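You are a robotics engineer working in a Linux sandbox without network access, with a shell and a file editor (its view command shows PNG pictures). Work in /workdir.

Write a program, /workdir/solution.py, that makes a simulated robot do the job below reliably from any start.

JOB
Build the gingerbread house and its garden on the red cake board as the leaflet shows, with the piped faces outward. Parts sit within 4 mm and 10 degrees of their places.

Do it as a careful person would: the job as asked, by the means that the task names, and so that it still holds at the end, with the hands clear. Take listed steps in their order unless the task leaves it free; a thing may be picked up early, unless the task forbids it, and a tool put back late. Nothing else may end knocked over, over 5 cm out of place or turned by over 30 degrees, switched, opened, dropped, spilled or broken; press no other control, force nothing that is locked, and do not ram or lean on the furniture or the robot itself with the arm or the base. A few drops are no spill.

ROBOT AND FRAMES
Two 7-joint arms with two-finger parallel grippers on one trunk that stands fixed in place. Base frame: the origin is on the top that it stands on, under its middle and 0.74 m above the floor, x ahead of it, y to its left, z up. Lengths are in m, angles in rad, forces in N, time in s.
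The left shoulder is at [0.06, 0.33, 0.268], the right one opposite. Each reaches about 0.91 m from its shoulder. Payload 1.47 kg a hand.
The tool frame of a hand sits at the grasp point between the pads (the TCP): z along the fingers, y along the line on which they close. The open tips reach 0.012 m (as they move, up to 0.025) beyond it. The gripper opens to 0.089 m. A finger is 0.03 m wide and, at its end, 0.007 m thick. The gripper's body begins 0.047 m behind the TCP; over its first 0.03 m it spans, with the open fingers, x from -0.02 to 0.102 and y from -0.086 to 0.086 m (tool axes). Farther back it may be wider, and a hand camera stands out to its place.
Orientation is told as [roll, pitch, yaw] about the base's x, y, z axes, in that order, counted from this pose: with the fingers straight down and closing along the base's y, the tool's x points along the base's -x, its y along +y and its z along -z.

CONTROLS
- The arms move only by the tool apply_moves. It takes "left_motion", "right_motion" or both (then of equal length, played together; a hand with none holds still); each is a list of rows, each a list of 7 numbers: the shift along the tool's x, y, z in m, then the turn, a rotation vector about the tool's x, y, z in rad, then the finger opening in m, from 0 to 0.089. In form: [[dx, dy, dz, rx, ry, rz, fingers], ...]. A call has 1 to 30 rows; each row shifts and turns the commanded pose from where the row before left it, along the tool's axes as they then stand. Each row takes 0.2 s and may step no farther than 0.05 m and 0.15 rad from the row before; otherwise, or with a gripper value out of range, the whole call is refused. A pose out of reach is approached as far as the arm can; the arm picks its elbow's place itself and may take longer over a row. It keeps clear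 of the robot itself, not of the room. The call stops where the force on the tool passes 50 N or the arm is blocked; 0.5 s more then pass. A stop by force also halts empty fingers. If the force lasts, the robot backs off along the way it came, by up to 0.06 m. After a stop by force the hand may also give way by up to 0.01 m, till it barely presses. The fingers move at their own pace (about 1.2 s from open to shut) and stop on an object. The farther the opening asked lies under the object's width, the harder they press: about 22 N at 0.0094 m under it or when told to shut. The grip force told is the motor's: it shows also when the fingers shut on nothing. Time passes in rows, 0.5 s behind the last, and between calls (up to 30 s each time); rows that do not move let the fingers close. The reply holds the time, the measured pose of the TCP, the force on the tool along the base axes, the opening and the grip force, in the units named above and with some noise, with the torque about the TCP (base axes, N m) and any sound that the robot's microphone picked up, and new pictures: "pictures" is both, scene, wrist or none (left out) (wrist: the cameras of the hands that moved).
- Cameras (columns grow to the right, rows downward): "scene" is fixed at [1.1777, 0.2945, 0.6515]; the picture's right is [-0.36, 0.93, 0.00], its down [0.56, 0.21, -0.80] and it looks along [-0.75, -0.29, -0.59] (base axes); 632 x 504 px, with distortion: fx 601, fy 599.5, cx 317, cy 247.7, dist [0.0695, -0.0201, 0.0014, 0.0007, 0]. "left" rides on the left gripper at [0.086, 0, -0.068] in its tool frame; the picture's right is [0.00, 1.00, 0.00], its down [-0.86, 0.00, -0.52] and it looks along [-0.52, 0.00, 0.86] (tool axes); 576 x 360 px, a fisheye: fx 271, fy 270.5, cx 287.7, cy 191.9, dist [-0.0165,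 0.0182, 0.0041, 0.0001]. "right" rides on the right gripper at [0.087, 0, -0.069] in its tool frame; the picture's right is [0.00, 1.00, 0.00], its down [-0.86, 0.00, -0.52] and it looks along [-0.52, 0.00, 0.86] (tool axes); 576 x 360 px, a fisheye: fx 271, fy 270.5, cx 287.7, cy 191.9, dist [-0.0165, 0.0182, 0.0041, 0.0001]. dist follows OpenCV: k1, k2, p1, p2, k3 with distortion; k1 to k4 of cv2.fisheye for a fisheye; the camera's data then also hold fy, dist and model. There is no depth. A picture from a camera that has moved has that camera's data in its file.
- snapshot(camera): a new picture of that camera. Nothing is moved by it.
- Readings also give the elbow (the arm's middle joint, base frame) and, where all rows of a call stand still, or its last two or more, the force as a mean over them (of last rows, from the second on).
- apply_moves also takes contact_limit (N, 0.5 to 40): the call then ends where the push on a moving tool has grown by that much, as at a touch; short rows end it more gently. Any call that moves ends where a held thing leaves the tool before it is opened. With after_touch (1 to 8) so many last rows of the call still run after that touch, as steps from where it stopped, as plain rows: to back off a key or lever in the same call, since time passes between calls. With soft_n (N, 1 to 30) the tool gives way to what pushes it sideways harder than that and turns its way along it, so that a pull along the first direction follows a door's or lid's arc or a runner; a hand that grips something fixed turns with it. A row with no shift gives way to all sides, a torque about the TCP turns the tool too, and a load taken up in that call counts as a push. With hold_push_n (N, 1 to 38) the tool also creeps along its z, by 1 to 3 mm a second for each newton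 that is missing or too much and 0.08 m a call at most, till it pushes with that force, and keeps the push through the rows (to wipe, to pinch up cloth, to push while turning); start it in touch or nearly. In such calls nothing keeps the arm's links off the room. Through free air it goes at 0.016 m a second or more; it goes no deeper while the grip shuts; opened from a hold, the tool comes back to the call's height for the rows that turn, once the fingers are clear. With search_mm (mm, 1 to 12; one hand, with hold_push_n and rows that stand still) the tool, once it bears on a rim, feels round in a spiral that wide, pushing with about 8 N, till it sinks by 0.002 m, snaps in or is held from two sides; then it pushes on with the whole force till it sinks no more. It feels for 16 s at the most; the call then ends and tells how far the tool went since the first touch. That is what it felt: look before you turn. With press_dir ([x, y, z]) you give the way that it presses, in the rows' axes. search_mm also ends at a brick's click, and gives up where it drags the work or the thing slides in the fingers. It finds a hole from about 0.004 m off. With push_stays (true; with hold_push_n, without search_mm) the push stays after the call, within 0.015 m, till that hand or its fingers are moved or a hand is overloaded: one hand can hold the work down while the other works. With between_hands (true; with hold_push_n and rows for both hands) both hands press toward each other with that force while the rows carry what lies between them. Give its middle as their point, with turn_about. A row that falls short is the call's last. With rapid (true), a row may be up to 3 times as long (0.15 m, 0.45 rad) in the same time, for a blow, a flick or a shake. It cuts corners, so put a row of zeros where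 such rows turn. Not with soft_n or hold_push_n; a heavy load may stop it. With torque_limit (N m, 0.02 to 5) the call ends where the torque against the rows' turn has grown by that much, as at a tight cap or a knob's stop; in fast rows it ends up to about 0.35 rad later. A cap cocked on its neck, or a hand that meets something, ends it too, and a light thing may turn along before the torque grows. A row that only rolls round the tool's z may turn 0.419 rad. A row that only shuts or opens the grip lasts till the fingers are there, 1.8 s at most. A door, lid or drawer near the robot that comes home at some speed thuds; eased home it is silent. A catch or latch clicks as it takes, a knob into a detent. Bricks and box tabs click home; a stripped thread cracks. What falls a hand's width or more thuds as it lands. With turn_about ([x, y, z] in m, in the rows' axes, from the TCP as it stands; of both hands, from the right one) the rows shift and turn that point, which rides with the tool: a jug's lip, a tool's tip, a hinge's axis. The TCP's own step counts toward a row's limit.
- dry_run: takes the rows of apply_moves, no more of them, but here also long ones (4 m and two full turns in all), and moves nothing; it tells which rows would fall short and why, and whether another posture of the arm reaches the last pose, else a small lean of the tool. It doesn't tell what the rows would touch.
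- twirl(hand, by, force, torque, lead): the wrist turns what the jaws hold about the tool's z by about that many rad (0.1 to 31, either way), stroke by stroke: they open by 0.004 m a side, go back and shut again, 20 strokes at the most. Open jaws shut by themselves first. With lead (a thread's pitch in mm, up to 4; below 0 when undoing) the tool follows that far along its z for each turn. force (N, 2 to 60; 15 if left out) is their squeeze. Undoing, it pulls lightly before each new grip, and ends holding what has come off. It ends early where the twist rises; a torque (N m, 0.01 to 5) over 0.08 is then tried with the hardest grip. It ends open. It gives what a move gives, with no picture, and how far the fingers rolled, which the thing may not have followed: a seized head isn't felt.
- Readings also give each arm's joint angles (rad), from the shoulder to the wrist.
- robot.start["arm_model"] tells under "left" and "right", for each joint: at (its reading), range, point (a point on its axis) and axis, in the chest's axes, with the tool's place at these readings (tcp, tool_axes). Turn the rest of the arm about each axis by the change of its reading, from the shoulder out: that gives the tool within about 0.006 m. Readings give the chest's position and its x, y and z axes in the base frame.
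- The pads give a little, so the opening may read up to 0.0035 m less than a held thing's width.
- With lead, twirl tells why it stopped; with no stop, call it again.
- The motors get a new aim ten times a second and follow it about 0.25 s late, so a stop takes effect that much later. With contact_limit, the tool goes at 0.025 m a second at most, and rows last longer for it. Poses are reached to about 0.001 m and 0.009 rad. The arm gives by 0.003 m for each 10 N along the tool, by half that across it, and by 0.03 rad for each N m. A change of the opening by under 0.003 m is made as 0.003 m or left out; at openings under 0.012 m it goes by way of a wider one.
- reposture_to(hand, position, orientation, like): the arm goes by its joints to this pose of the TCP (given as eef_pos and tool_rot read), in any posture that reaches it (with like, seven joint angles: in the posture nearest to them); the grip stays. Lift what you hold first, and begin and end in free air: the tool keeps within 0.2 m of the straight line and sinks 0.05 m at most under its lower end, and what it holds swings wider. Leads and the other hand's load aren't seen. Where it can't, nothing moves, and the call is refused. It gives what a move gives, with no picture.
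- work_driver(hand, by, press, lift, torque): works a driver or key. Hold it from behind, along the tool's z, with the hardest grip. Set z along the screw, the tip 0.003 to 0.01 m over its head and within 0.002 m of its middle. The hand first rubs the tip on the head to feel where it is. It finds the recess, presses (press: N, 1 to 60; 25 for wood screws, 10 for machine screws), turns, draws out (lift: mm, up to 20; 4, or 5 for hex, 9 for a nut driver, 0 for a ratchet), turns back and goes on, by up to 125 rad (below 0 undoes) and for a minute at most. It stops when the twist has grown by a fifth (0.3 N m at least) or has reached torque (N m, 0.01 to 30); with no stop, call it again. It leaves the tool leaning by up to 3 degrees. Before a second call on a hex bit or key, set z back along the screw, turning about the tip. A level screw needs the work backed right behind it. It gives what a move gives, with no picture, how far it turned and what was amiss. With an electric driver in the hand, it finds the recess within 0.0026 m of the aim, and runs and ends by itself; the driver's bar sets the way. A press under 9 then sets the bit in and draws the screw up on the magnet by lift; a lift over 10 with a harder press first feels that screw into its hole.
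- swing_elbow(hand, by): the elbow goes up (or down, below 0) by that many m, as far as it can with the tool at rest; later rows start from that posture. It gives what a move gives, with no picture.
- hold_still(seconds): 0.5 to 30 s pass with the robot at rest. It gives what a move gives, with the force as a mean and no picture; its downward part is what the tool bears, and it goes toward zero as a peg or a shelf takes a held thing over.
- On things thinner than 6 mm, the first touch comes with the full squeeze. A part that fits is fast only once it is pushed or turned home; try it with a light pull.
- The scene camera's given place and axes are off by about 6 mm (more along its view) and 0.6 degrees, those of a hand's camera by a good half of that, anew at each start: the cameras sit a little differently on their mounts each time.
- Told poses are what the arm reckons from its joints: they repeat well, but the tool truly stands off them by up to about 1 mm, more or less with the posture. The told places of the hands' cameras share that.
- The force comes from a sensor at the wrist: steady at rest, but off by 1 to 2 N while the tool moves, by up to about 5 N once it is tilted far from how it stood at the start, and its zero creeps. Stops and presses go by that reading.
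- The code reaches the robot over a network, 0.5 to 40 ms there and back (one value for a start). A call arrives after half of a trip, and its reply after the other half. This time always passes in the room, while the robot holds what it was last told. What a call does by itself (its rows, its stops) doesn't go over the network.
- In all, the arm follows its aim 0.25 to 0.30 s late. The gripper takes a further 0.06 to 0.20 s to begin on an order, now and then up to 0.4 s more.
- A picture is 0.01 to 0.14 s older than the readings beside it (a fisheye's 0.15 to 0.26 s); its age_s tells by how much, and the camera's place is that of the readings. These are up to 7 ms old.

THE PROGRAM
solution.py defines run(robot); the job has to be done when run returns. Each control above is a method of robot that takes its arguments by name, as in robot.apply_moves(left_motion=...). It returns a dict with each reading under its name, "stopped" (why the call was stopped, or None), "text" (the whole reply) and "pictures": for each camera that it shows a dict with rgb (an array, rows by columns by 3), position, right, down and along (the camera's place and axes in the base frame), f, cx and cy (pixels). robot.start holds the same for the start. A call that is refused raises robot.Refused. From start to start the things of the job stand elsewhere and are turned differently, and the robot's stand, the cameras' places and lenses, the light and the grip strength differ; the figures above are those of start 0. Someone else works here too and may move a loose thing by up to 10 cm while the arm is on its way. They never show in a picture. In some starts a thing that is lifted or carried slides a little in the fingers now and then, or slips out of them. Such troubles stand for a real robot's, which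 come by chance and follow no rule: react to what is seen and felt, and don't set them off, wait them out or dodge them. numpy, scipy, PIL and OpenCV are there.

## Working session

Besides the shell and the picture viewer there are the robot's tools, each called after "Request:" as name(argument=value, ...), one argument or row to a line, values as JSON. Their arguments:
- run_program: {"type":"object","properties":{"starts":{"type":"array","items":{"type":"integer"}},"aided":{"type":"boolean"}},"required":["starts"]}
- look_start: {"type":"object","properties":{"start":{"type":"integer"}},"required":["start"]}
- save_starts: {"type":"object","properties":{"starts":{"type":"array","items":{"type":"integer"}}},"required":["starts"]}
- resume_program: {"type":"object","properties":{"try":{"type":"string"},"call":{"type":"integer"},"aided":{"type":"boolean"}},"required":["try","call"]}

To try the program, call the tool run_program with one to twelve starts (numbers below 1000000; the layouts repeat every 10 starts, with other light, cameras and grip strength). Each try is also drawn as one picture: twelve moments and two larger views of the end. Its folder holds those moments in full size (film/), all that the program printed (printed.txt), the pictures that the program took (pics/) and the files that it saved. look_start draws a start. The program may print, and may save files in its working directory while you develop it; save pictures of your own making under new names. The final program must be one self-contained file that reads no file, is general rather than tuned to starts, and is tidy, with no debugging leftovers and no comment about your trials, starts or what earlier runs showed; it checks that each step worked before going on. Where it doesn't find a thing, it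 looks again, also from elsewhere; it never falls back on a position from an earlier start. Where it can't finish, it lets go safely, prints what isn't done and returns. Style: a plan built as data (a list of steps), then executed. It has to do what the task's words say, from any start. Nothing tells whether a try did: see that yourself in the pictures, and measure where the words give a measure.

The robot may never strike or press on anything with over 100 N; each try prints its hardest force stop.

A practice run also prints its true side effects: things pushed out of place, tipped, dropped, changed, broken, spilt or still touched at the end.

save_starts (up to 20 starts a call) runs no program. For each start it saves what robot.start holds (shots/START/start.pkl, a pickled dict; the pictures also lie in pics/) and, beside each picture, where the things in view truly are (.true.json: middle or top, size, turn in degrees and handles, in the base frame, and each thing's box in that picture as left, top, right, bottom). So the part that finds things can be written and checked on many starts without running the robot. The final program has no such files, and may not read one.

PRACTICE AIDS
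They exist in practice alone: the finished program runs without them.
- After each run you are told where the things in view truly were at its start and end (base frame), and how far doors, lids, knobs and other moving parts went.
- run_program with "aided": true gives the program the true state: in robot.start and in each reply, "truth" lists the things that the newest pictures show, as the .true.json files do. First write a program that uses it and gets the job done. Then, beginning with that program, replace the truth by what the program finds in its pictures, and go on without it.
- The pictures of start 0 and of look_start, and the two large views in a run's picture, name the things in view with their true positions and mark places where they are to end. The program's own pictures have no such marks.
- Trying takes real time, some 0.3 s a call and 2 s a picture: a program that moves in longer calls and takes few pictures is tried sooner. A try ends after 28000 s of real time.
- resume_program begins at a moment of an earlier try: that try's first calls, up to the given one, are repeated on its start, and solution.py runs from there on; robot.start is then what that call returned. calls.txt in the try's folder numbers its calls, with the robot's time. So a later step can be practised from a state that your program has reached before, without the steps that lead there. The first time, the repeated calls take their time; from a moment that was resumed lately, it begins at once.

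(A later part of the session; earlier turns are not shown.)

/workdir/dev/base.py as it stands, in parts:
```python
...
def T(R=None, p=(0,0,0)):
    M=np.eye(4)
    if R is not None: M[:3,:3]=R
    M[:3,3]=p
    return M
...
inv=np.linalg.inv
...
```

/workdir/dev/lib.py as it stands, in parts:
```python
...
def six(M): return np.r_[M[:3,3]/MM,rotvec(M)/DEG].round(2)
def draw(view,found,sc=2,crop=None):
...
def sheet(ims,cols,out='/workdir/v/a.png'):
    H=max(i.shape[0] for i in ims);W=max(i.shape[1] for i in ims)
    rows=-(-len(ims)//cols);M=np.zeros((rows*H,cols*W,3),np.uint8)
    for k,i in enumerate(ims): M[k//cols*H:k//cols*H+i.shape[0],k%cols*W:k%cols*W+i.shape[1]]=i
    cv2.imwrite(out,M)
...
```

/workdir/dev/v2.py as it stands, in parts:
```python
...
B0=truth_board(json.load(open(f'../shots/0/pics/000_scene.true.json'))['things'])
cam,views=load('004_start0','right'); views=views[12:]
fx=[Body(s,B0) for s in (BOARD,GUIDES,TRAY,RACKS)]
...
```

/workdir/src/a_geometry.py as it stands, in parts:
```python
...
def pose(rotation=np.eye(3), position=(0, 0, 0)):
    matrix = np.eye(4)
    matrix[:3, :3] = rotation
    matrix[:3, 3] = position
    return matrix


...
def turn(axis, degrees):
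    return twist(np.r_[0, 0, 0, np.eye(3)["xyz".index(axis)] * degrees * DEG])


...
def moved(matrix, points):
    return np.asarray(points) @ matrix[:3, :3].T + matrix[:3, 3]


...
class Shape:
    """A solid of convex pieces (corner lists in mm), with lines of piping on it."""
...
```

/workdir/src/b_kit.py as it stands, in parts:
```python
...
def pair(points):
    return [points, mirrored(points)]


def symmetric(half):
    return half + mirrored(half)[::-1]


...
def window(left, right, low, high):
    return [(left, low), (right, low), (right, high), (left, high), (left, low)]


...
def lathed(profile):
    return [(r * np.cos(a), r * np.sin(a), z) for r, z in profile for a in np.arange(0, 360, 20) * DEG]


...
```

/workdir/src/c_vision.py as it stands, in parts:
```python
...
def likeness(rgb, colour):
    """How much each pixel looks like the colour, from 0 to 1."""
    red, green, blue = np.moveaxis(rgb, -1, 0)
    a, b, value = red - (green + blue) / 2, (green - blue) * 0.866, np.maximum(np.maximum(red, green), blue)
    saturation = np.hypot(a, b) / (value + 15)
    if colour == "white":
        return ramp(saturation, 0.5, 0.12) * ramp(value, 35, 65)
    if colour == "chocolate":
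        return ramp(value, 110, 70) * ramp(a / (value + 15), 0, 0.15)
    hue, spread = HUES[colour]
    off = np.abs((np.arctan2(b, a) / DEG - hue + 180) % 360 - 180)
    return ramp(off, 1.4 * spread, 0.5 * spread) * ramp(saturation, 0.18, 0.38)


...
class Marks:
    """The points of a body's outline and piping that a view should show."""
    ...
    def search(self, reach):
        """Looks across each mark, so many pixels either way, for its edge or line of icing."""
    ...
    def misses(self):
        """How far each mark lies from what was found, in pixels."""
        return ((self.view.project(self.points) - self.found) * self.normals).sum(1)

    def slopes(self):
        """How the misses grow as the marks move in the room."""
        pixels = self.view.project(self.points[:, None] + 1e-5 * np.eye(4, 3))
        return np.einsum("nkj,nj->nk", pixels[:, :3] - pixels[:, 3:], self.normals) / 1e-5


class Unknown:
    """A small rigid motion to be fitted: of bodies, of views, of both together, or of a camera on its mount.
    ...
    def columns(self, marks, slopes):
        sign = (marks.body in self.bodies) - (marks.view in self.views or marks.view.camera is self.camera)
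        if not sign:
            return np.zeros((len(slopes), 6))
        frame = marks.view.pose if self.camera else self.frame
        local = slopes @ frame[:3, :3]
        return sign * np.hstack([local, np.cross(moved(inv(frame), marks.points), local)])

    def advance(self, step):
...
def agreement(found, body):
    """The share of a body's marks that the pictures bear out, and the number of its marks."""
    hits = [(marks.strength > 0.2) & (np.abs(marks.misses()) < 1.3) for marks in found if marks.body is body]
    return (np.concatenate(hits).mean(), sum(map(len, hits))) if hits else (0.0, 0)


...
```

View /workdir/v/a.png

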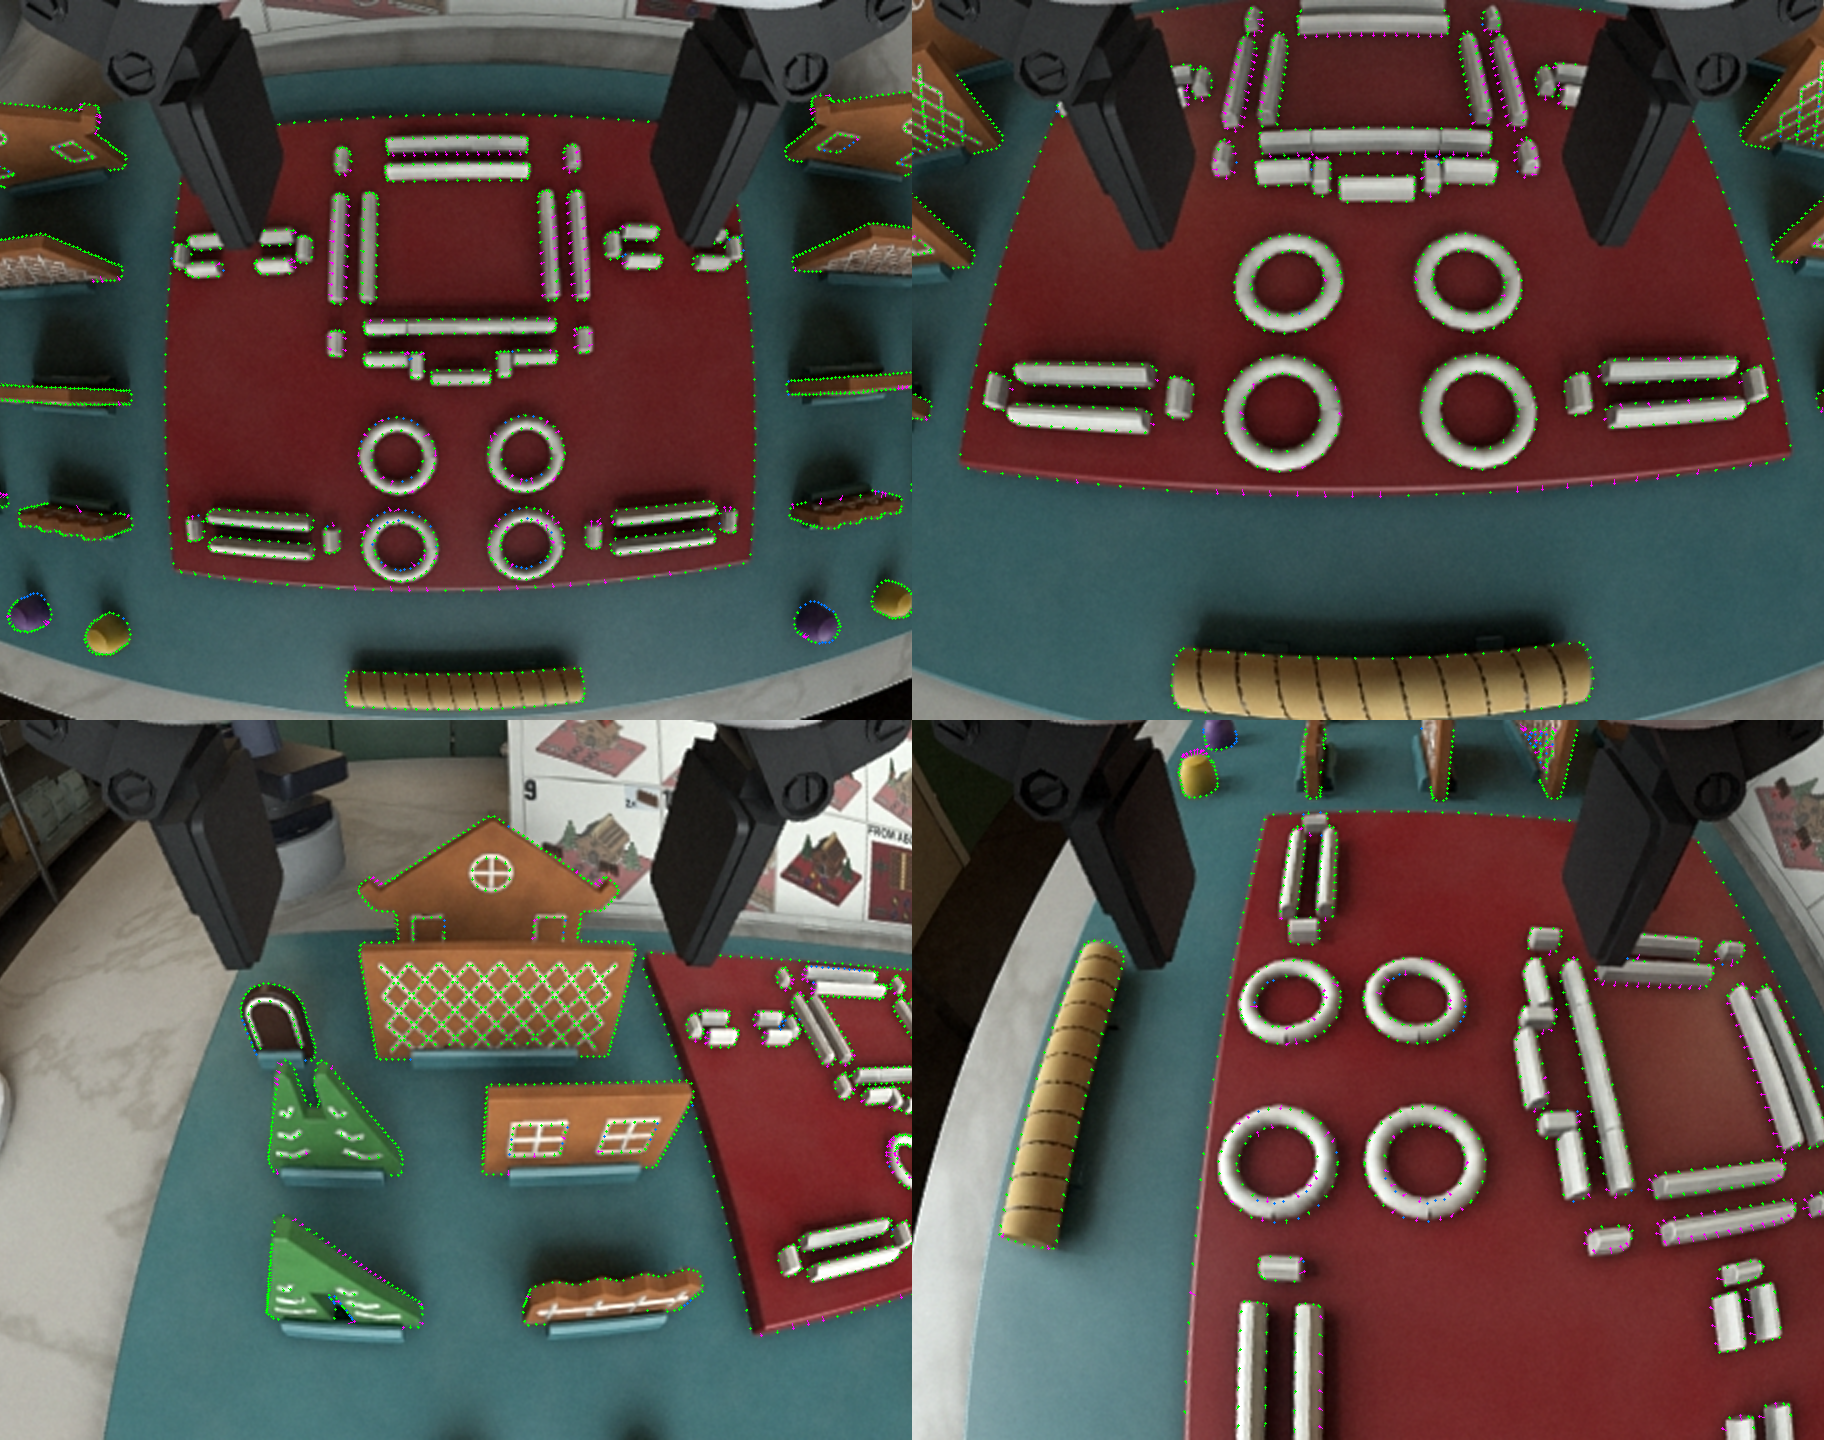

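```bash
cd /workdir/dev && cat > v3.py <<'EOF'
from v2 import *
import lib
lib.HUES['purple']=(275,40)
V={}
def P(n,v): return V.setdefault(n,float(v))
def bead(x, y, length, heading=0, floor=BOARD_TOP):
    section = symmetric([(P('bw',2.5), 0), (P('bw',2.5), P('bs',7.5)), (P('bt',0.9), 10)])
    corners = [(end, across, z) for across, z in section for end in (-length / 2, length / 2)]
    return moved(turn("z", heading), corners) + (x, y, floor)
def slot(x, y, length, heading=0, floor=BOARD_TOP,o=None):
    dx, dy, _ = moved(turn("z", heading), (0, o or P('so',6.7), 0))
    return [bead(x + side * dx, y + side * dy, length, heading, floor) for side in (-1, 1)]
def ring(x, y):
    section = [(P('rR',14) + P('rr',2.7) * np.cos(a), 0, P('rz',2.5) + P('rr',2.7) * np.sin(a)) for a in np.arange(-45, 226, 45) * DEG]
    return [np.vstack([moved(turn("z", a + step), section) for step in (0, 22.5)]) + (x, y, BOARD_TOP) for a in np.arange(0, 360, 22.5)]
def guides():
    pieces = [bead(0, P('fi',6.7), P('fil',80)), bead(0, P('db',-14.5), P('dbl',24)), *slot(0, P('bv',84), P('bl',64),o=P('bo',6.7))]
    for side in (-1, 1):
        pieces += [bead(side * P('fou',31), P('fo',-6.7), P('fol',18.1)), *slot(side * P('su',45.5), P('sv',42), P('sl',48), 90,o=P('sso',6.7)), *slot(side * P('feu',90), P('fev',-85), P('fel',48),o=P('feo',6.7)),
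                   *slot(side * P('t1',82), P('tv',42), P('tl',16)), *slot(side * P('t2',118), P('tv',42), P('tl',16)),
                   *ring(side * P('ru',27.5), P('rv1',-48)), *ring(side * P('ru',27.5), P('rv2',-88))]
        stops = [(52.3, 0), (52.3, 84), (18, -9.5), (68.7, 42), (131.3, 42), (56.7, -85), (123.3, -85)]
        pieces += [bead(side * P(f'st{i}u',x), P(f'st{i}v',y), P('stl',10), 90) for i,(x, y) in enumerate(stops)]
    return Shape("white", pieces, spacing=5)
def Q(n,x,z): return (P(n+'x',x),P(n+'z',z))
def biscuit(colour, outlines, lines, piped_faces=(-1,)):
    pieces = [[(x, y, z) for x, z in outline for y in (-HALF_THICK, HALF_THICK)] for outline in outlines]
    piping = [np.array([(x, face * (HALF_THICK + P('pipe',0.4)), z) for x, z in line]) for line in lines for face in piped_faces]
    return Shape(colour, pieces, piping)
def tree(outlines):
    chevrons = [[(7, 19), (14.5, 14.5), (22, 16)], [(7, 33), (12, 28.5), (17, 30.5)], [(7, 48), (9.7, 43.5), (12, 45.5)]]
    chevrons=[[(x,P(f'ch{i}{j}',z)) for j,(x,z) in enumerate(c)] for i,c in enumerate(chevrons)]
    return biscuit("green", outlines, [line for chevron in chevrons for line in pair(chevron)], (-1, 1))
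def gable():
    w=P('gw',49); top=P('gtop',95); zz=lambda x: top-np.tan(35*DEG)*x; hi=P('ghi',55.5)
    return biscuit("ginger",[symmetric([(w, 0), (w, zz(w)), (0, top)]), *pair([(w, P('ge',43)), Q('g1',61, 44.5), (hi, zz(hi)), (w, zz(w))]), *pair([Q('g1',61, 44.5), Q('g2',68, 56.5), Q('g3',61, 61.5), (hi, zz(hi))])],
                [arc(P('gcz',65), P('gcr',10), 0, 360), *pair(window(P('gw0',24), P('gw1',41), P('gw2',19), P('gw3',39)))])
def side(): return biscuit("ginger", [window(-P('sw',38), P('sw',38), 0, P('sh',52))], pair(window(P('sw0',8), P('sw1',28), P('sw2',15.1), P('sw3',37))))
def roof(): return biscuit("ginger", [window(-P('rw',57.5), P('rw',57.5), 0, P('rh',66))], [[(P('rl',50)*(k/8-1), P('rlz',33)+P('rlp',9)*(z + sign * (k % 2 == 0))) for k in range(17)] for z in (-2,0,2) for sign in (-1, 1)])
def door(): return biscuit("chocolate", [[(-P('dw',15), 0), (P('dw',15), 0)] + arc(P('dz',31), P('dw',15), 0, 180)], [[(P('dp',11), 4)] + arc(P('dpz',31), P('dp',11), 0, 180) + [(-P('dp',11), 4)]])
def fence(): return biscuit("ginger", [[(x - 7.5, 0), (x + 7.5, 0), (x + 7.5, P('fv',26)), (x, P('fp',32)), (x - 7.5, P('fv',26))] for x in (-22.5, -7.5, 7.5, 22.5)], [[(-27.1, P('fr',18)), (27.1, P('fr',18))]] + [[(x*P('fpost',7.5), 10), (x*P('fpost',7.5), 27)] for x in (-3,-1,1,3)], (-1, 1))
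def forked(): s=P('fs',4.15); return tree([window(-s, s, 0, P('fsz',41)), *pair([(s, 0), (P('tw',28), 0), (P('tw',28), P('tz',10)), (P('fx',7.5), P('ftop',66)), (5.5, P('ftop',66)), (s, P('fch',63))])])
def pointed():
    s=P('ps',4.15); z=P('ptop',84)-(s-P('px',2))*(P('ptop',84)-P('tz',10))/(P('tw',28)-P('px',2))
    return tree([symmetric([(s, P('psz',41)), (s, z), (P('px',2), P('ptop',84))]), *pair([(5.5, 0), (P('tw',28), 0), (P('tw',28), P('tz',10)), (s, z), (s, 3)])])
def wafer(): return Shape("wafer", [[(z, x, y + P('wz',9)) for x, y, z in lathed([(P('wr',9), -P('wl',55)), (P('wr',9), P('wl',55))])]], spacing=5)
def drop(c): return lambda: Shape(c, [lathed([(P('d0',10), 0), (P('d1',10), P('d1z',14)), (P('d2',6.5), 22)])])
def board(): return Shape("red", [box((-P('Bx',140), P('Bx',140)), (-P('By',110.1), P('By',110.1)), (TRAY_TOP, BOARD_TOP))], spacing=8)
FN={BOARD:board,GUIDES:guides,GABLE:gable,SIDE:side,ROOF:roof,DOOR:door,FENCE:fence,FORKED_TREE:forked,POINTED_TREE:pointed,WAFER:wafer,YELLOW_DROP:drop('yellow'),PURPLE_DROP:drop('purple')}
bodies=fx[:2]+parts; fn={b:FN[b.shape] for b in bodies}
uses={}
P0=P
for f in FN.values():
    used=set()
    def P(n,v): used.add(n); return P0(n,v)
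    f(); uses[f]=used
P=P0
V0=dict(V); names=list(V)
unk=[Unknown(fx[0].pose,(30,30,0),(0,0,8),bodies=sc),Unknown(None,5,1,camera=cam)]+[Unknown(v.pose,.15,.02,views=[v]) for v in views]+[Unknown(p.pose,(.5,.5,0),(0,0,.1),bodies=[p]) for p in parts]
for it in range(5):
    S={f:f() for f in FN.values()}
    for b in bodies: b.shape=S[fn[b]]
    found=[Marks(v,b,sc) for v in views for b in bodies]; found=[m for m in found if len(m.lines)]
    for m in found: m.search(4 if it<2 else 3)
    D={}
    for f in FN.values():
        for n in uses[f]:
            V[n]+=0.002; s=f(); V[n]-=0.002; pts=np.vstack([s.edges[:,0],s.piping[:,0]]); D[f,n]=(cKDTree(pts),pts)
    prior=np.r_[np.concatenate([u.spread for u in unk])**-2.,np.ones(len(names))/2**2]
    H=np.diag(prior); g=prior*np.r_[np.concatenate([u.total for u in unk]),[V[n]-V0[n] for n in names]]; tot=[]
    for m in found:
        e,sl=m.misses(),m.slopes(); Jp=np.zeros((len(e),len(names)))
        for n in uses[fn[m.body]]:
            tr,pts=D[fn[m.body],n]; d,i=tr.query(m.lines[:,0]); dp=(pts[i]-m.lines[:,0])*(d<2e-5)[:,None]/0.002
            Jp[:,names.index(n)]=((dp@m.body.pose[:3,:3].T)*sl).sum(1)
        J=np.hstack([u.columns(m,sl) for u in unk]+[Jp]); w=m.strength/(1+(e/(2 if it<2 else 1))**2)
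        H+=J.T@(J*w[:,None]); g+=J.T@(e*w); tot.append(np.abs(e[m.strength>.3]))
    x=-np.linalg.solve(H,g)
    for u,s in zip(unk,x[:6*len(unk)].reshape(-1,6)): u.advance(s)
    for n,s in zip(names,x[6*len(unk):]): V[n]+=s
    print(it,np.median(np.concatenate(tot)),six(cam.mount),six(inv(B0)@fx[0].pose))
sd=np.sqrt(np.diag(inv(H)))[6*len(unk):]
print(' '.join(f'{n}={V[n]:.1f}({V0[n]:g}'+(f'±{s:.1f})' if s>.25 else ')') for n,s in zip(names,sd)))
print([six(inv(fx[0].pose)@p.pose)[:2].round(1).tolist() for p in parts])
print(np.array([u.total[:3]/MM for u in unk[2:2+len(views)]]).std(0))
print(np.array([agreement(found,b)[0] for b in bodies]).round(2))
sheet([draw(views[9],found,5,(220,130,420,330)),draw(views[6],found,5,(180,160,400,360))],2)
EOF
python v3.py
```

```text
2.5454294681549072 [ 0.34  0.26  0.   -0.   -0.   -0.01] [ 3.19  0.98 -0.07 -0.15 -0.05  0.7 ]
0 0.632544413197553 [ 3.39  0.49 -0.29 -0.26 -0.07  0.68] [ 0.25  0.33  0.    0.   -0.   -0.01]
1 0.2925504445967093 [ 3.41  0.34 -0.28 -0.29 -0.08  0.67] [ 0.25  0.35  0.    0.   -0.   -0.01]
2 0.28476298599863104 [ 3.4   0.33 -0.26 -0.29 -0.08  0.67] [ 0.25  0.33  0.    0.   -0.   -0.01]
3 0.27232706545654556 [ 3.4   0.32 -0.25 -0.29 -0.08  0.67] [ 0.25  0.31  0.    0.   -0.   -0.01]
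4 0.2724729254765881 [ 3.4   0.32 -0.25 -0.29 -0.08  0.67] [ 0.25  0.3   0.    0.   -0.   -0.01]
Bx=139.7(140) By=109.6(110.1) fi=6.8(6.7) fil=79.1(80) bw=2.6(2.5) bs=6.8(7.5) bt=0.2(0.9) db=-15.0(-14.5) dbl=23.7(24) bv=85.0(84) bl=63.2(64) bo=6.9(6.7) fou=31.1(31) fo=-7.0(-6.7) fol=16.8(18.1±0.3) su=46.6(45.5) sv=42.2(42) sl=47.4(48) sso=6.9(6.7) feu=89.9(90) fev=-85.1(-85) fel=47.1(48) feo=6.9(6.7) t1=82.0(82) tv=42.3(42) tl=15.2(16) so=6.9(6.7) t2=118.3(118) ru=27.0(27.5) rv1=-48.3(-48) rR=13.7(14) rr=2.7(2.7) rz=3.1(2.5) rv2=-88.3(-88) st0u=53.4(52.3) st0v=-0.2(0) stl=9.3(10) st1u=53.5(52.3) st1v=84.8(84) st2u=18.5(18) st2v=-10.1(-9.5) st3u=68.7(68.7) st3v=42.3(42) st4u=131.5(131.3) st4v=42.2(42) st5u=56.7(56.7) st5v=-85.2(-85) st6u=123.5(123.3) st6v=-85.2(-85) gw=49.6(49) gtop=93.6(95) ghi=57.7(55.5±0.3) ge=42.6(43±0.4) g1x=59.7(61±0.3) g1z=43.8(44.5±0.3) g2x=67.8(68) g2z=56.0(56.5) g3x=61.9(61±0.3) g3z=59.8(61.5) gcz=65.1(65) gcr=10.0(10) gw0=25.3(24) gw1=41.0(41) gw2=19.3(19) gw3=39.0(39) pipe=0.3(0.4) sw=37.4(38) sh=50.3(52) sw0=8.2(8) sw1=27.8(28) sw2=15.3(15.1) sw3=36.9(37) rw=57.1(57.5) rh=64.4(66) rl=50.0(50) rlz=32.1(33) rlp=9.0(9) dw=14.4(15) dz=30.0(31±0.3) dp=11.1(11) dpz=30.1(31±0.4) fv=24.7(26) fp=32.1(32) fr=18.0(18) fpost=7.5(7.5) fs=4.4(4.15) fsz=38.6(41±0.6) tw=27.9(28) tz=5.9(10±0.4) fx=8.5(7.5) ftop=64.5(66±0.3) fch=61.8(63±0.8) ch00=18.9(19±0.4) ch01=14.2(14.5±0.3) ch02=15.8(16±0.3) ch10=32.8(33±0.5) ch11=28.0(28.5±0.5) ch12=29.8(30.5±0.6) ch20=47.5(48±1.3) ch21=42.7(43.5±1.2) ch22=45.1(45.5±1.2) ps=4.4(4.15) ptop=82.6(84±0.3) px=1.2(2) psz=40.0(41±0.5) wr=8.9(9) wl=54.6(55) wz=7.7(9) d0=10.0(10) d1=9.1(10) d1z=14.8(14) d2=3.1(6.5)
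[[-340.1, 40.1], [-0.0, -164.7], [-250.2, -154.9], [-190.1, -155.0], [190.1, -154.8], [249.6, -154.8], [-235.0, 104.7], [-235.0, 39.7], [-205.1, -25.2], [-305.2, -24.9], [-295.3, -89.9], [-200.1, -90.0], [235.0, 104.9], [235.0, 39.8], [204.9, -25.1], [305.0, -24.8], [294.8, -89.7], [200.1, -89.9]]
[0.19 0.32 0.22]
[0.9  0.83 0.77 0.92 0.57 0.84 0.48 0.86 0.95 0.93 0.93 0.9  0.9  0.91 0.89 0.8  0.92 0.86 0.87 0.87]
```

View /workdir/v/a.png

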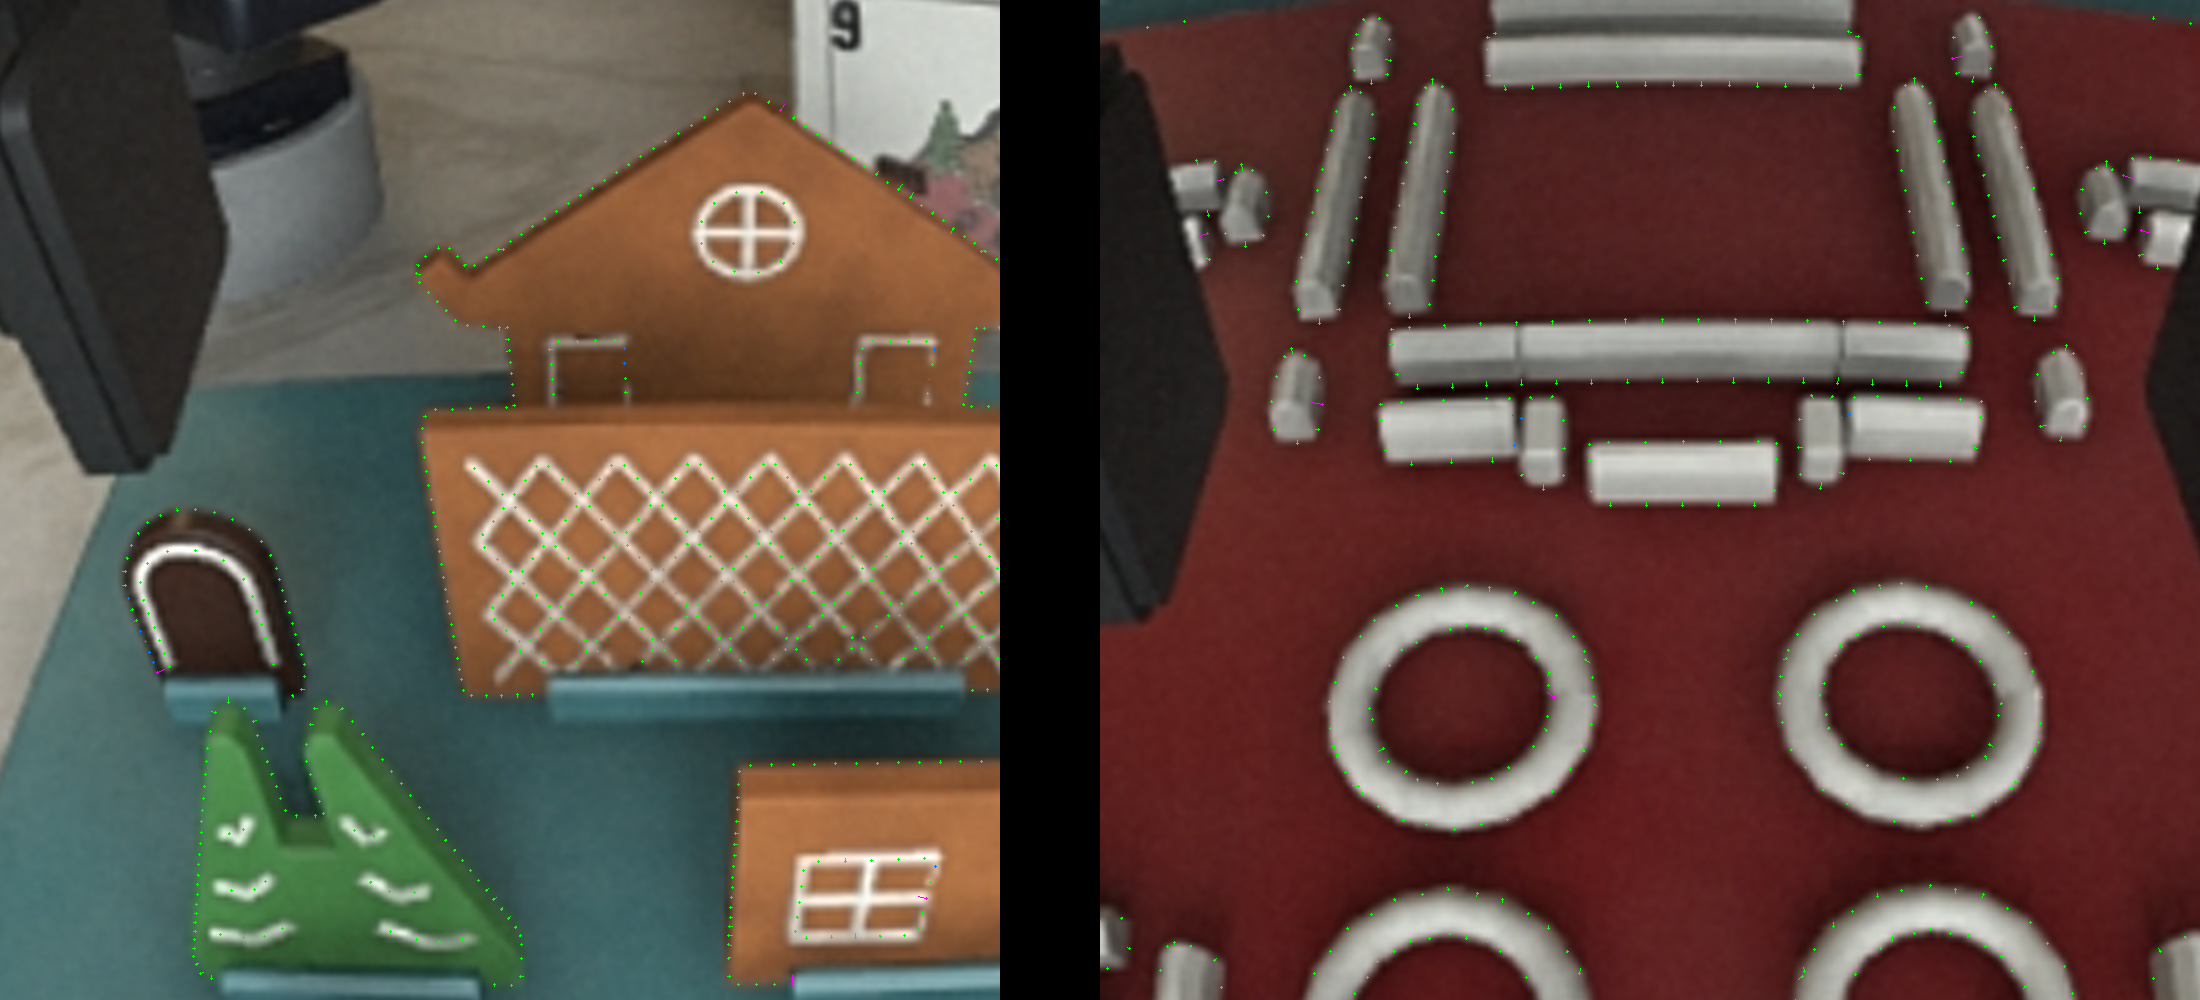

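```bash
cd /workdir/dev && python - <<'EOF'
s=open('v3.py').read()
s=s.replace("symmetric([(P('bw',2.5), 0),","symmetric([(P('bw',2.5), P('top',21)-20),").replace("(P('bt',0.9), 10)","(P('bt',0.9), P('bh',10))").replace("(TRAY_TOP, BOARD_TOP))], spacing=8)","(TRAY_TOP, P('top',21)))], spacing=8)")
s=s.replace("V0=dict(V); names=list(V)","P('bias',0);V0=dict(V); names=list(V); FIX='Bx By gtop sw sh rw rh dw dz tw ftop ptop wr wl wz bh'.split()")
s=s.replace("np.ones(len(names))/2**2]","[1e4 if n in FIX else .25 for n in names]]")
s=s.replace("        J=np.hstack([u.col","        Jp[:,-1]=~m.piped; e=e+V['bias']*~m.piped\n        J=np.hstack([u.col")
s=s.replace("sheet([draw(views[9],found,5,(220,130,420,330)),draw(views[6],found,5,(180,160,400,360))],2)","sheet([draw(views[k],found,3,(100,0,476,300)) for k in (12,13)],2)")
open('v3.py','w').write(s)
EOF
python v3.py
```

```text
2.5269176959991455 [ 0.34  0.26  0.   -0.   -0.   -0.01] [ 3.19  0.98 -0.07 -0.15 -0.05  0.7 ]
0 0.6437299549487031 [ 3.39  1.12 -1.3  -0.24 -0.06  0.65] [ 0.25  0.43  0.    0.   -0.    0.03]
1 0.25145538026044506 [ 3.42  1.1  -1.41 -0.26 -0.06  0.64] [ 0.24  0.46  0.    0.   -0.    0.03]
2 0.23781067349857227 [ 3.41  1.1  -1.4  -0.26 -0.06  0.64] [ 0.23  0.43  0.    0.   -0.    0.03]
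3 0.2339654713760731 [ 3.42  1.1  -1.4  -0.26 -0.06  0.64] [ 0.23  0.42  0.    0.   -0.    0.03]
4 0.2330672652900704 [ 3.42  1.1  -1.4  -0.26 -0.06  0.64] [ 0.23  0.42  0.    0.   -0.    0.03]
Bx=140.0(140) By=110.1(110.1) top=21.7(21) fi=6.8(6.7) fil=79.9(80) bw=3.0(2.5) bs=7.5(7.5) bt=1.3(0.9) bh=10.0(10) db=-15.1(-14.5) dbl=24.1(24) bv=85.0(84) bl=63.9(64) bo=6.9(6.7) fou=31.3(31) fo=-7.1(-6.7) fol=17.4(18.1±0.3) su=46.6(45.5) sv=42.4(42) sl=48.1(48) sso=6.9(6.7) feu=90.1(90) fev=-85.3(-85) fel=47.9(48) feo=6.9(6.7) t1=82.1(82) tv=42.4(42) tl=15.9(16) so=6.9(6.7) t2=118.3(118) ru=27.0(27.5) rv1=-48.4(-48) rR=13.7(14) rr=3.0(2.7) rz=4.3(2.5) rv2=-88.4(-88) st0u=53.5(52.3) st0v=-0.3(0) stl=9.9(10) st1u=53.6(52.3) st1v=85.0(84) st2u=18.5(18) st2v=-10.1(-9.5) st3u=68.8(68.7) st3v=42.4(42) st4u=131.7(131.3) st4v=42.3(42) st5u=56.7(56.7) st5v=-85.3(-85) st6u=123.6(123.3) st6v=-85.3(-85) gw=50.1(49) gtop=95.0(95) ghi=57.3(55.5±0.3) ge=42.8(43±0.4) g1x=60.2(61±0.3) g1z=44.6(44.5±0.3) g2x=68.3(68) g2z=57.1(56.5) g3x=61.9(61±0.3) g3z=61.4(61.5) gcz=66.2(65) gcr=10.0(10) gw0=25.3(24) gw1=41.0(41) gw2=20.3(19) gw3=40.1(39) pipe=0.4(0.4) sw=38.0(38) sh=52.0(52) sw0=8.2(8) sw1=27.9(28) sw2=16.3(15.1) sw3=38.0(37) rw=57.5(57.5) rh=66.0(66) rl=50.0(50) rlz=33.1(33) rlp=9.0(9) dw=15.0(15) dz=31.0(31) dp=11.1(11) dpz=31.1(31±0.4) fv=26.5(26) fp=33.8(32) fr=19.0(18) fpost=7.5(7.5) fs=4.0(4.15) fsz=40.0(41±0.6) tw=28.0(28) tz=8.3(10) fx=8.8(7.5) ftop=66.0(66) fch=62.6(63±0.8) ch00=19.9(19±0.4) ch01=15.2(14.5±0.3) ch02=16.8(16±0.3) ch10=33.9(33±0.4) ch11=29.1(28.5±0.5) ch12=30.7(30.5±0.6) ch20=48.2(48±1.2) ch21=44.1(43.5±1.2) ch22=45.9(45.5±1.2) ps=4.1(4.15) ptop=84.0(84) px=1.5(2) psz=40.4(41±0.5) wr=9.0(9) wl=55.0(55) wz=9.0(9) d0=9.9(10) d1=9.9(10) d1z=14.4(14±0.3) d2=5.2(6.5) bias=-0.4(0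)
[[-340.5, 40.2], [-0.1, -164.9], [-250.5, -155.2], [-190.4, -155.3], [190.3, -155.0], [250.1, -155.1], [-235.3, 104.9], [-235.3, 39.8], [-205.3, -25.2], [-305.5, -24.9], [-295.6, -90.0], [-200.3, -90.1], [235.5, 105.2], [235.5, 40.0], [205.3, -25.1], [305.4, -24.8], [295.1, -89.9], [200.3, -90.0]]
[0.23 0.2  0.17]
[0.88 0.84 0.75 0.89 0.6  0.88 0.51 0.92 0.95 0.93 0.92 0.9  0.9  0.89 0.89 0.8  0.9  0.87 0.87 0.86]
```

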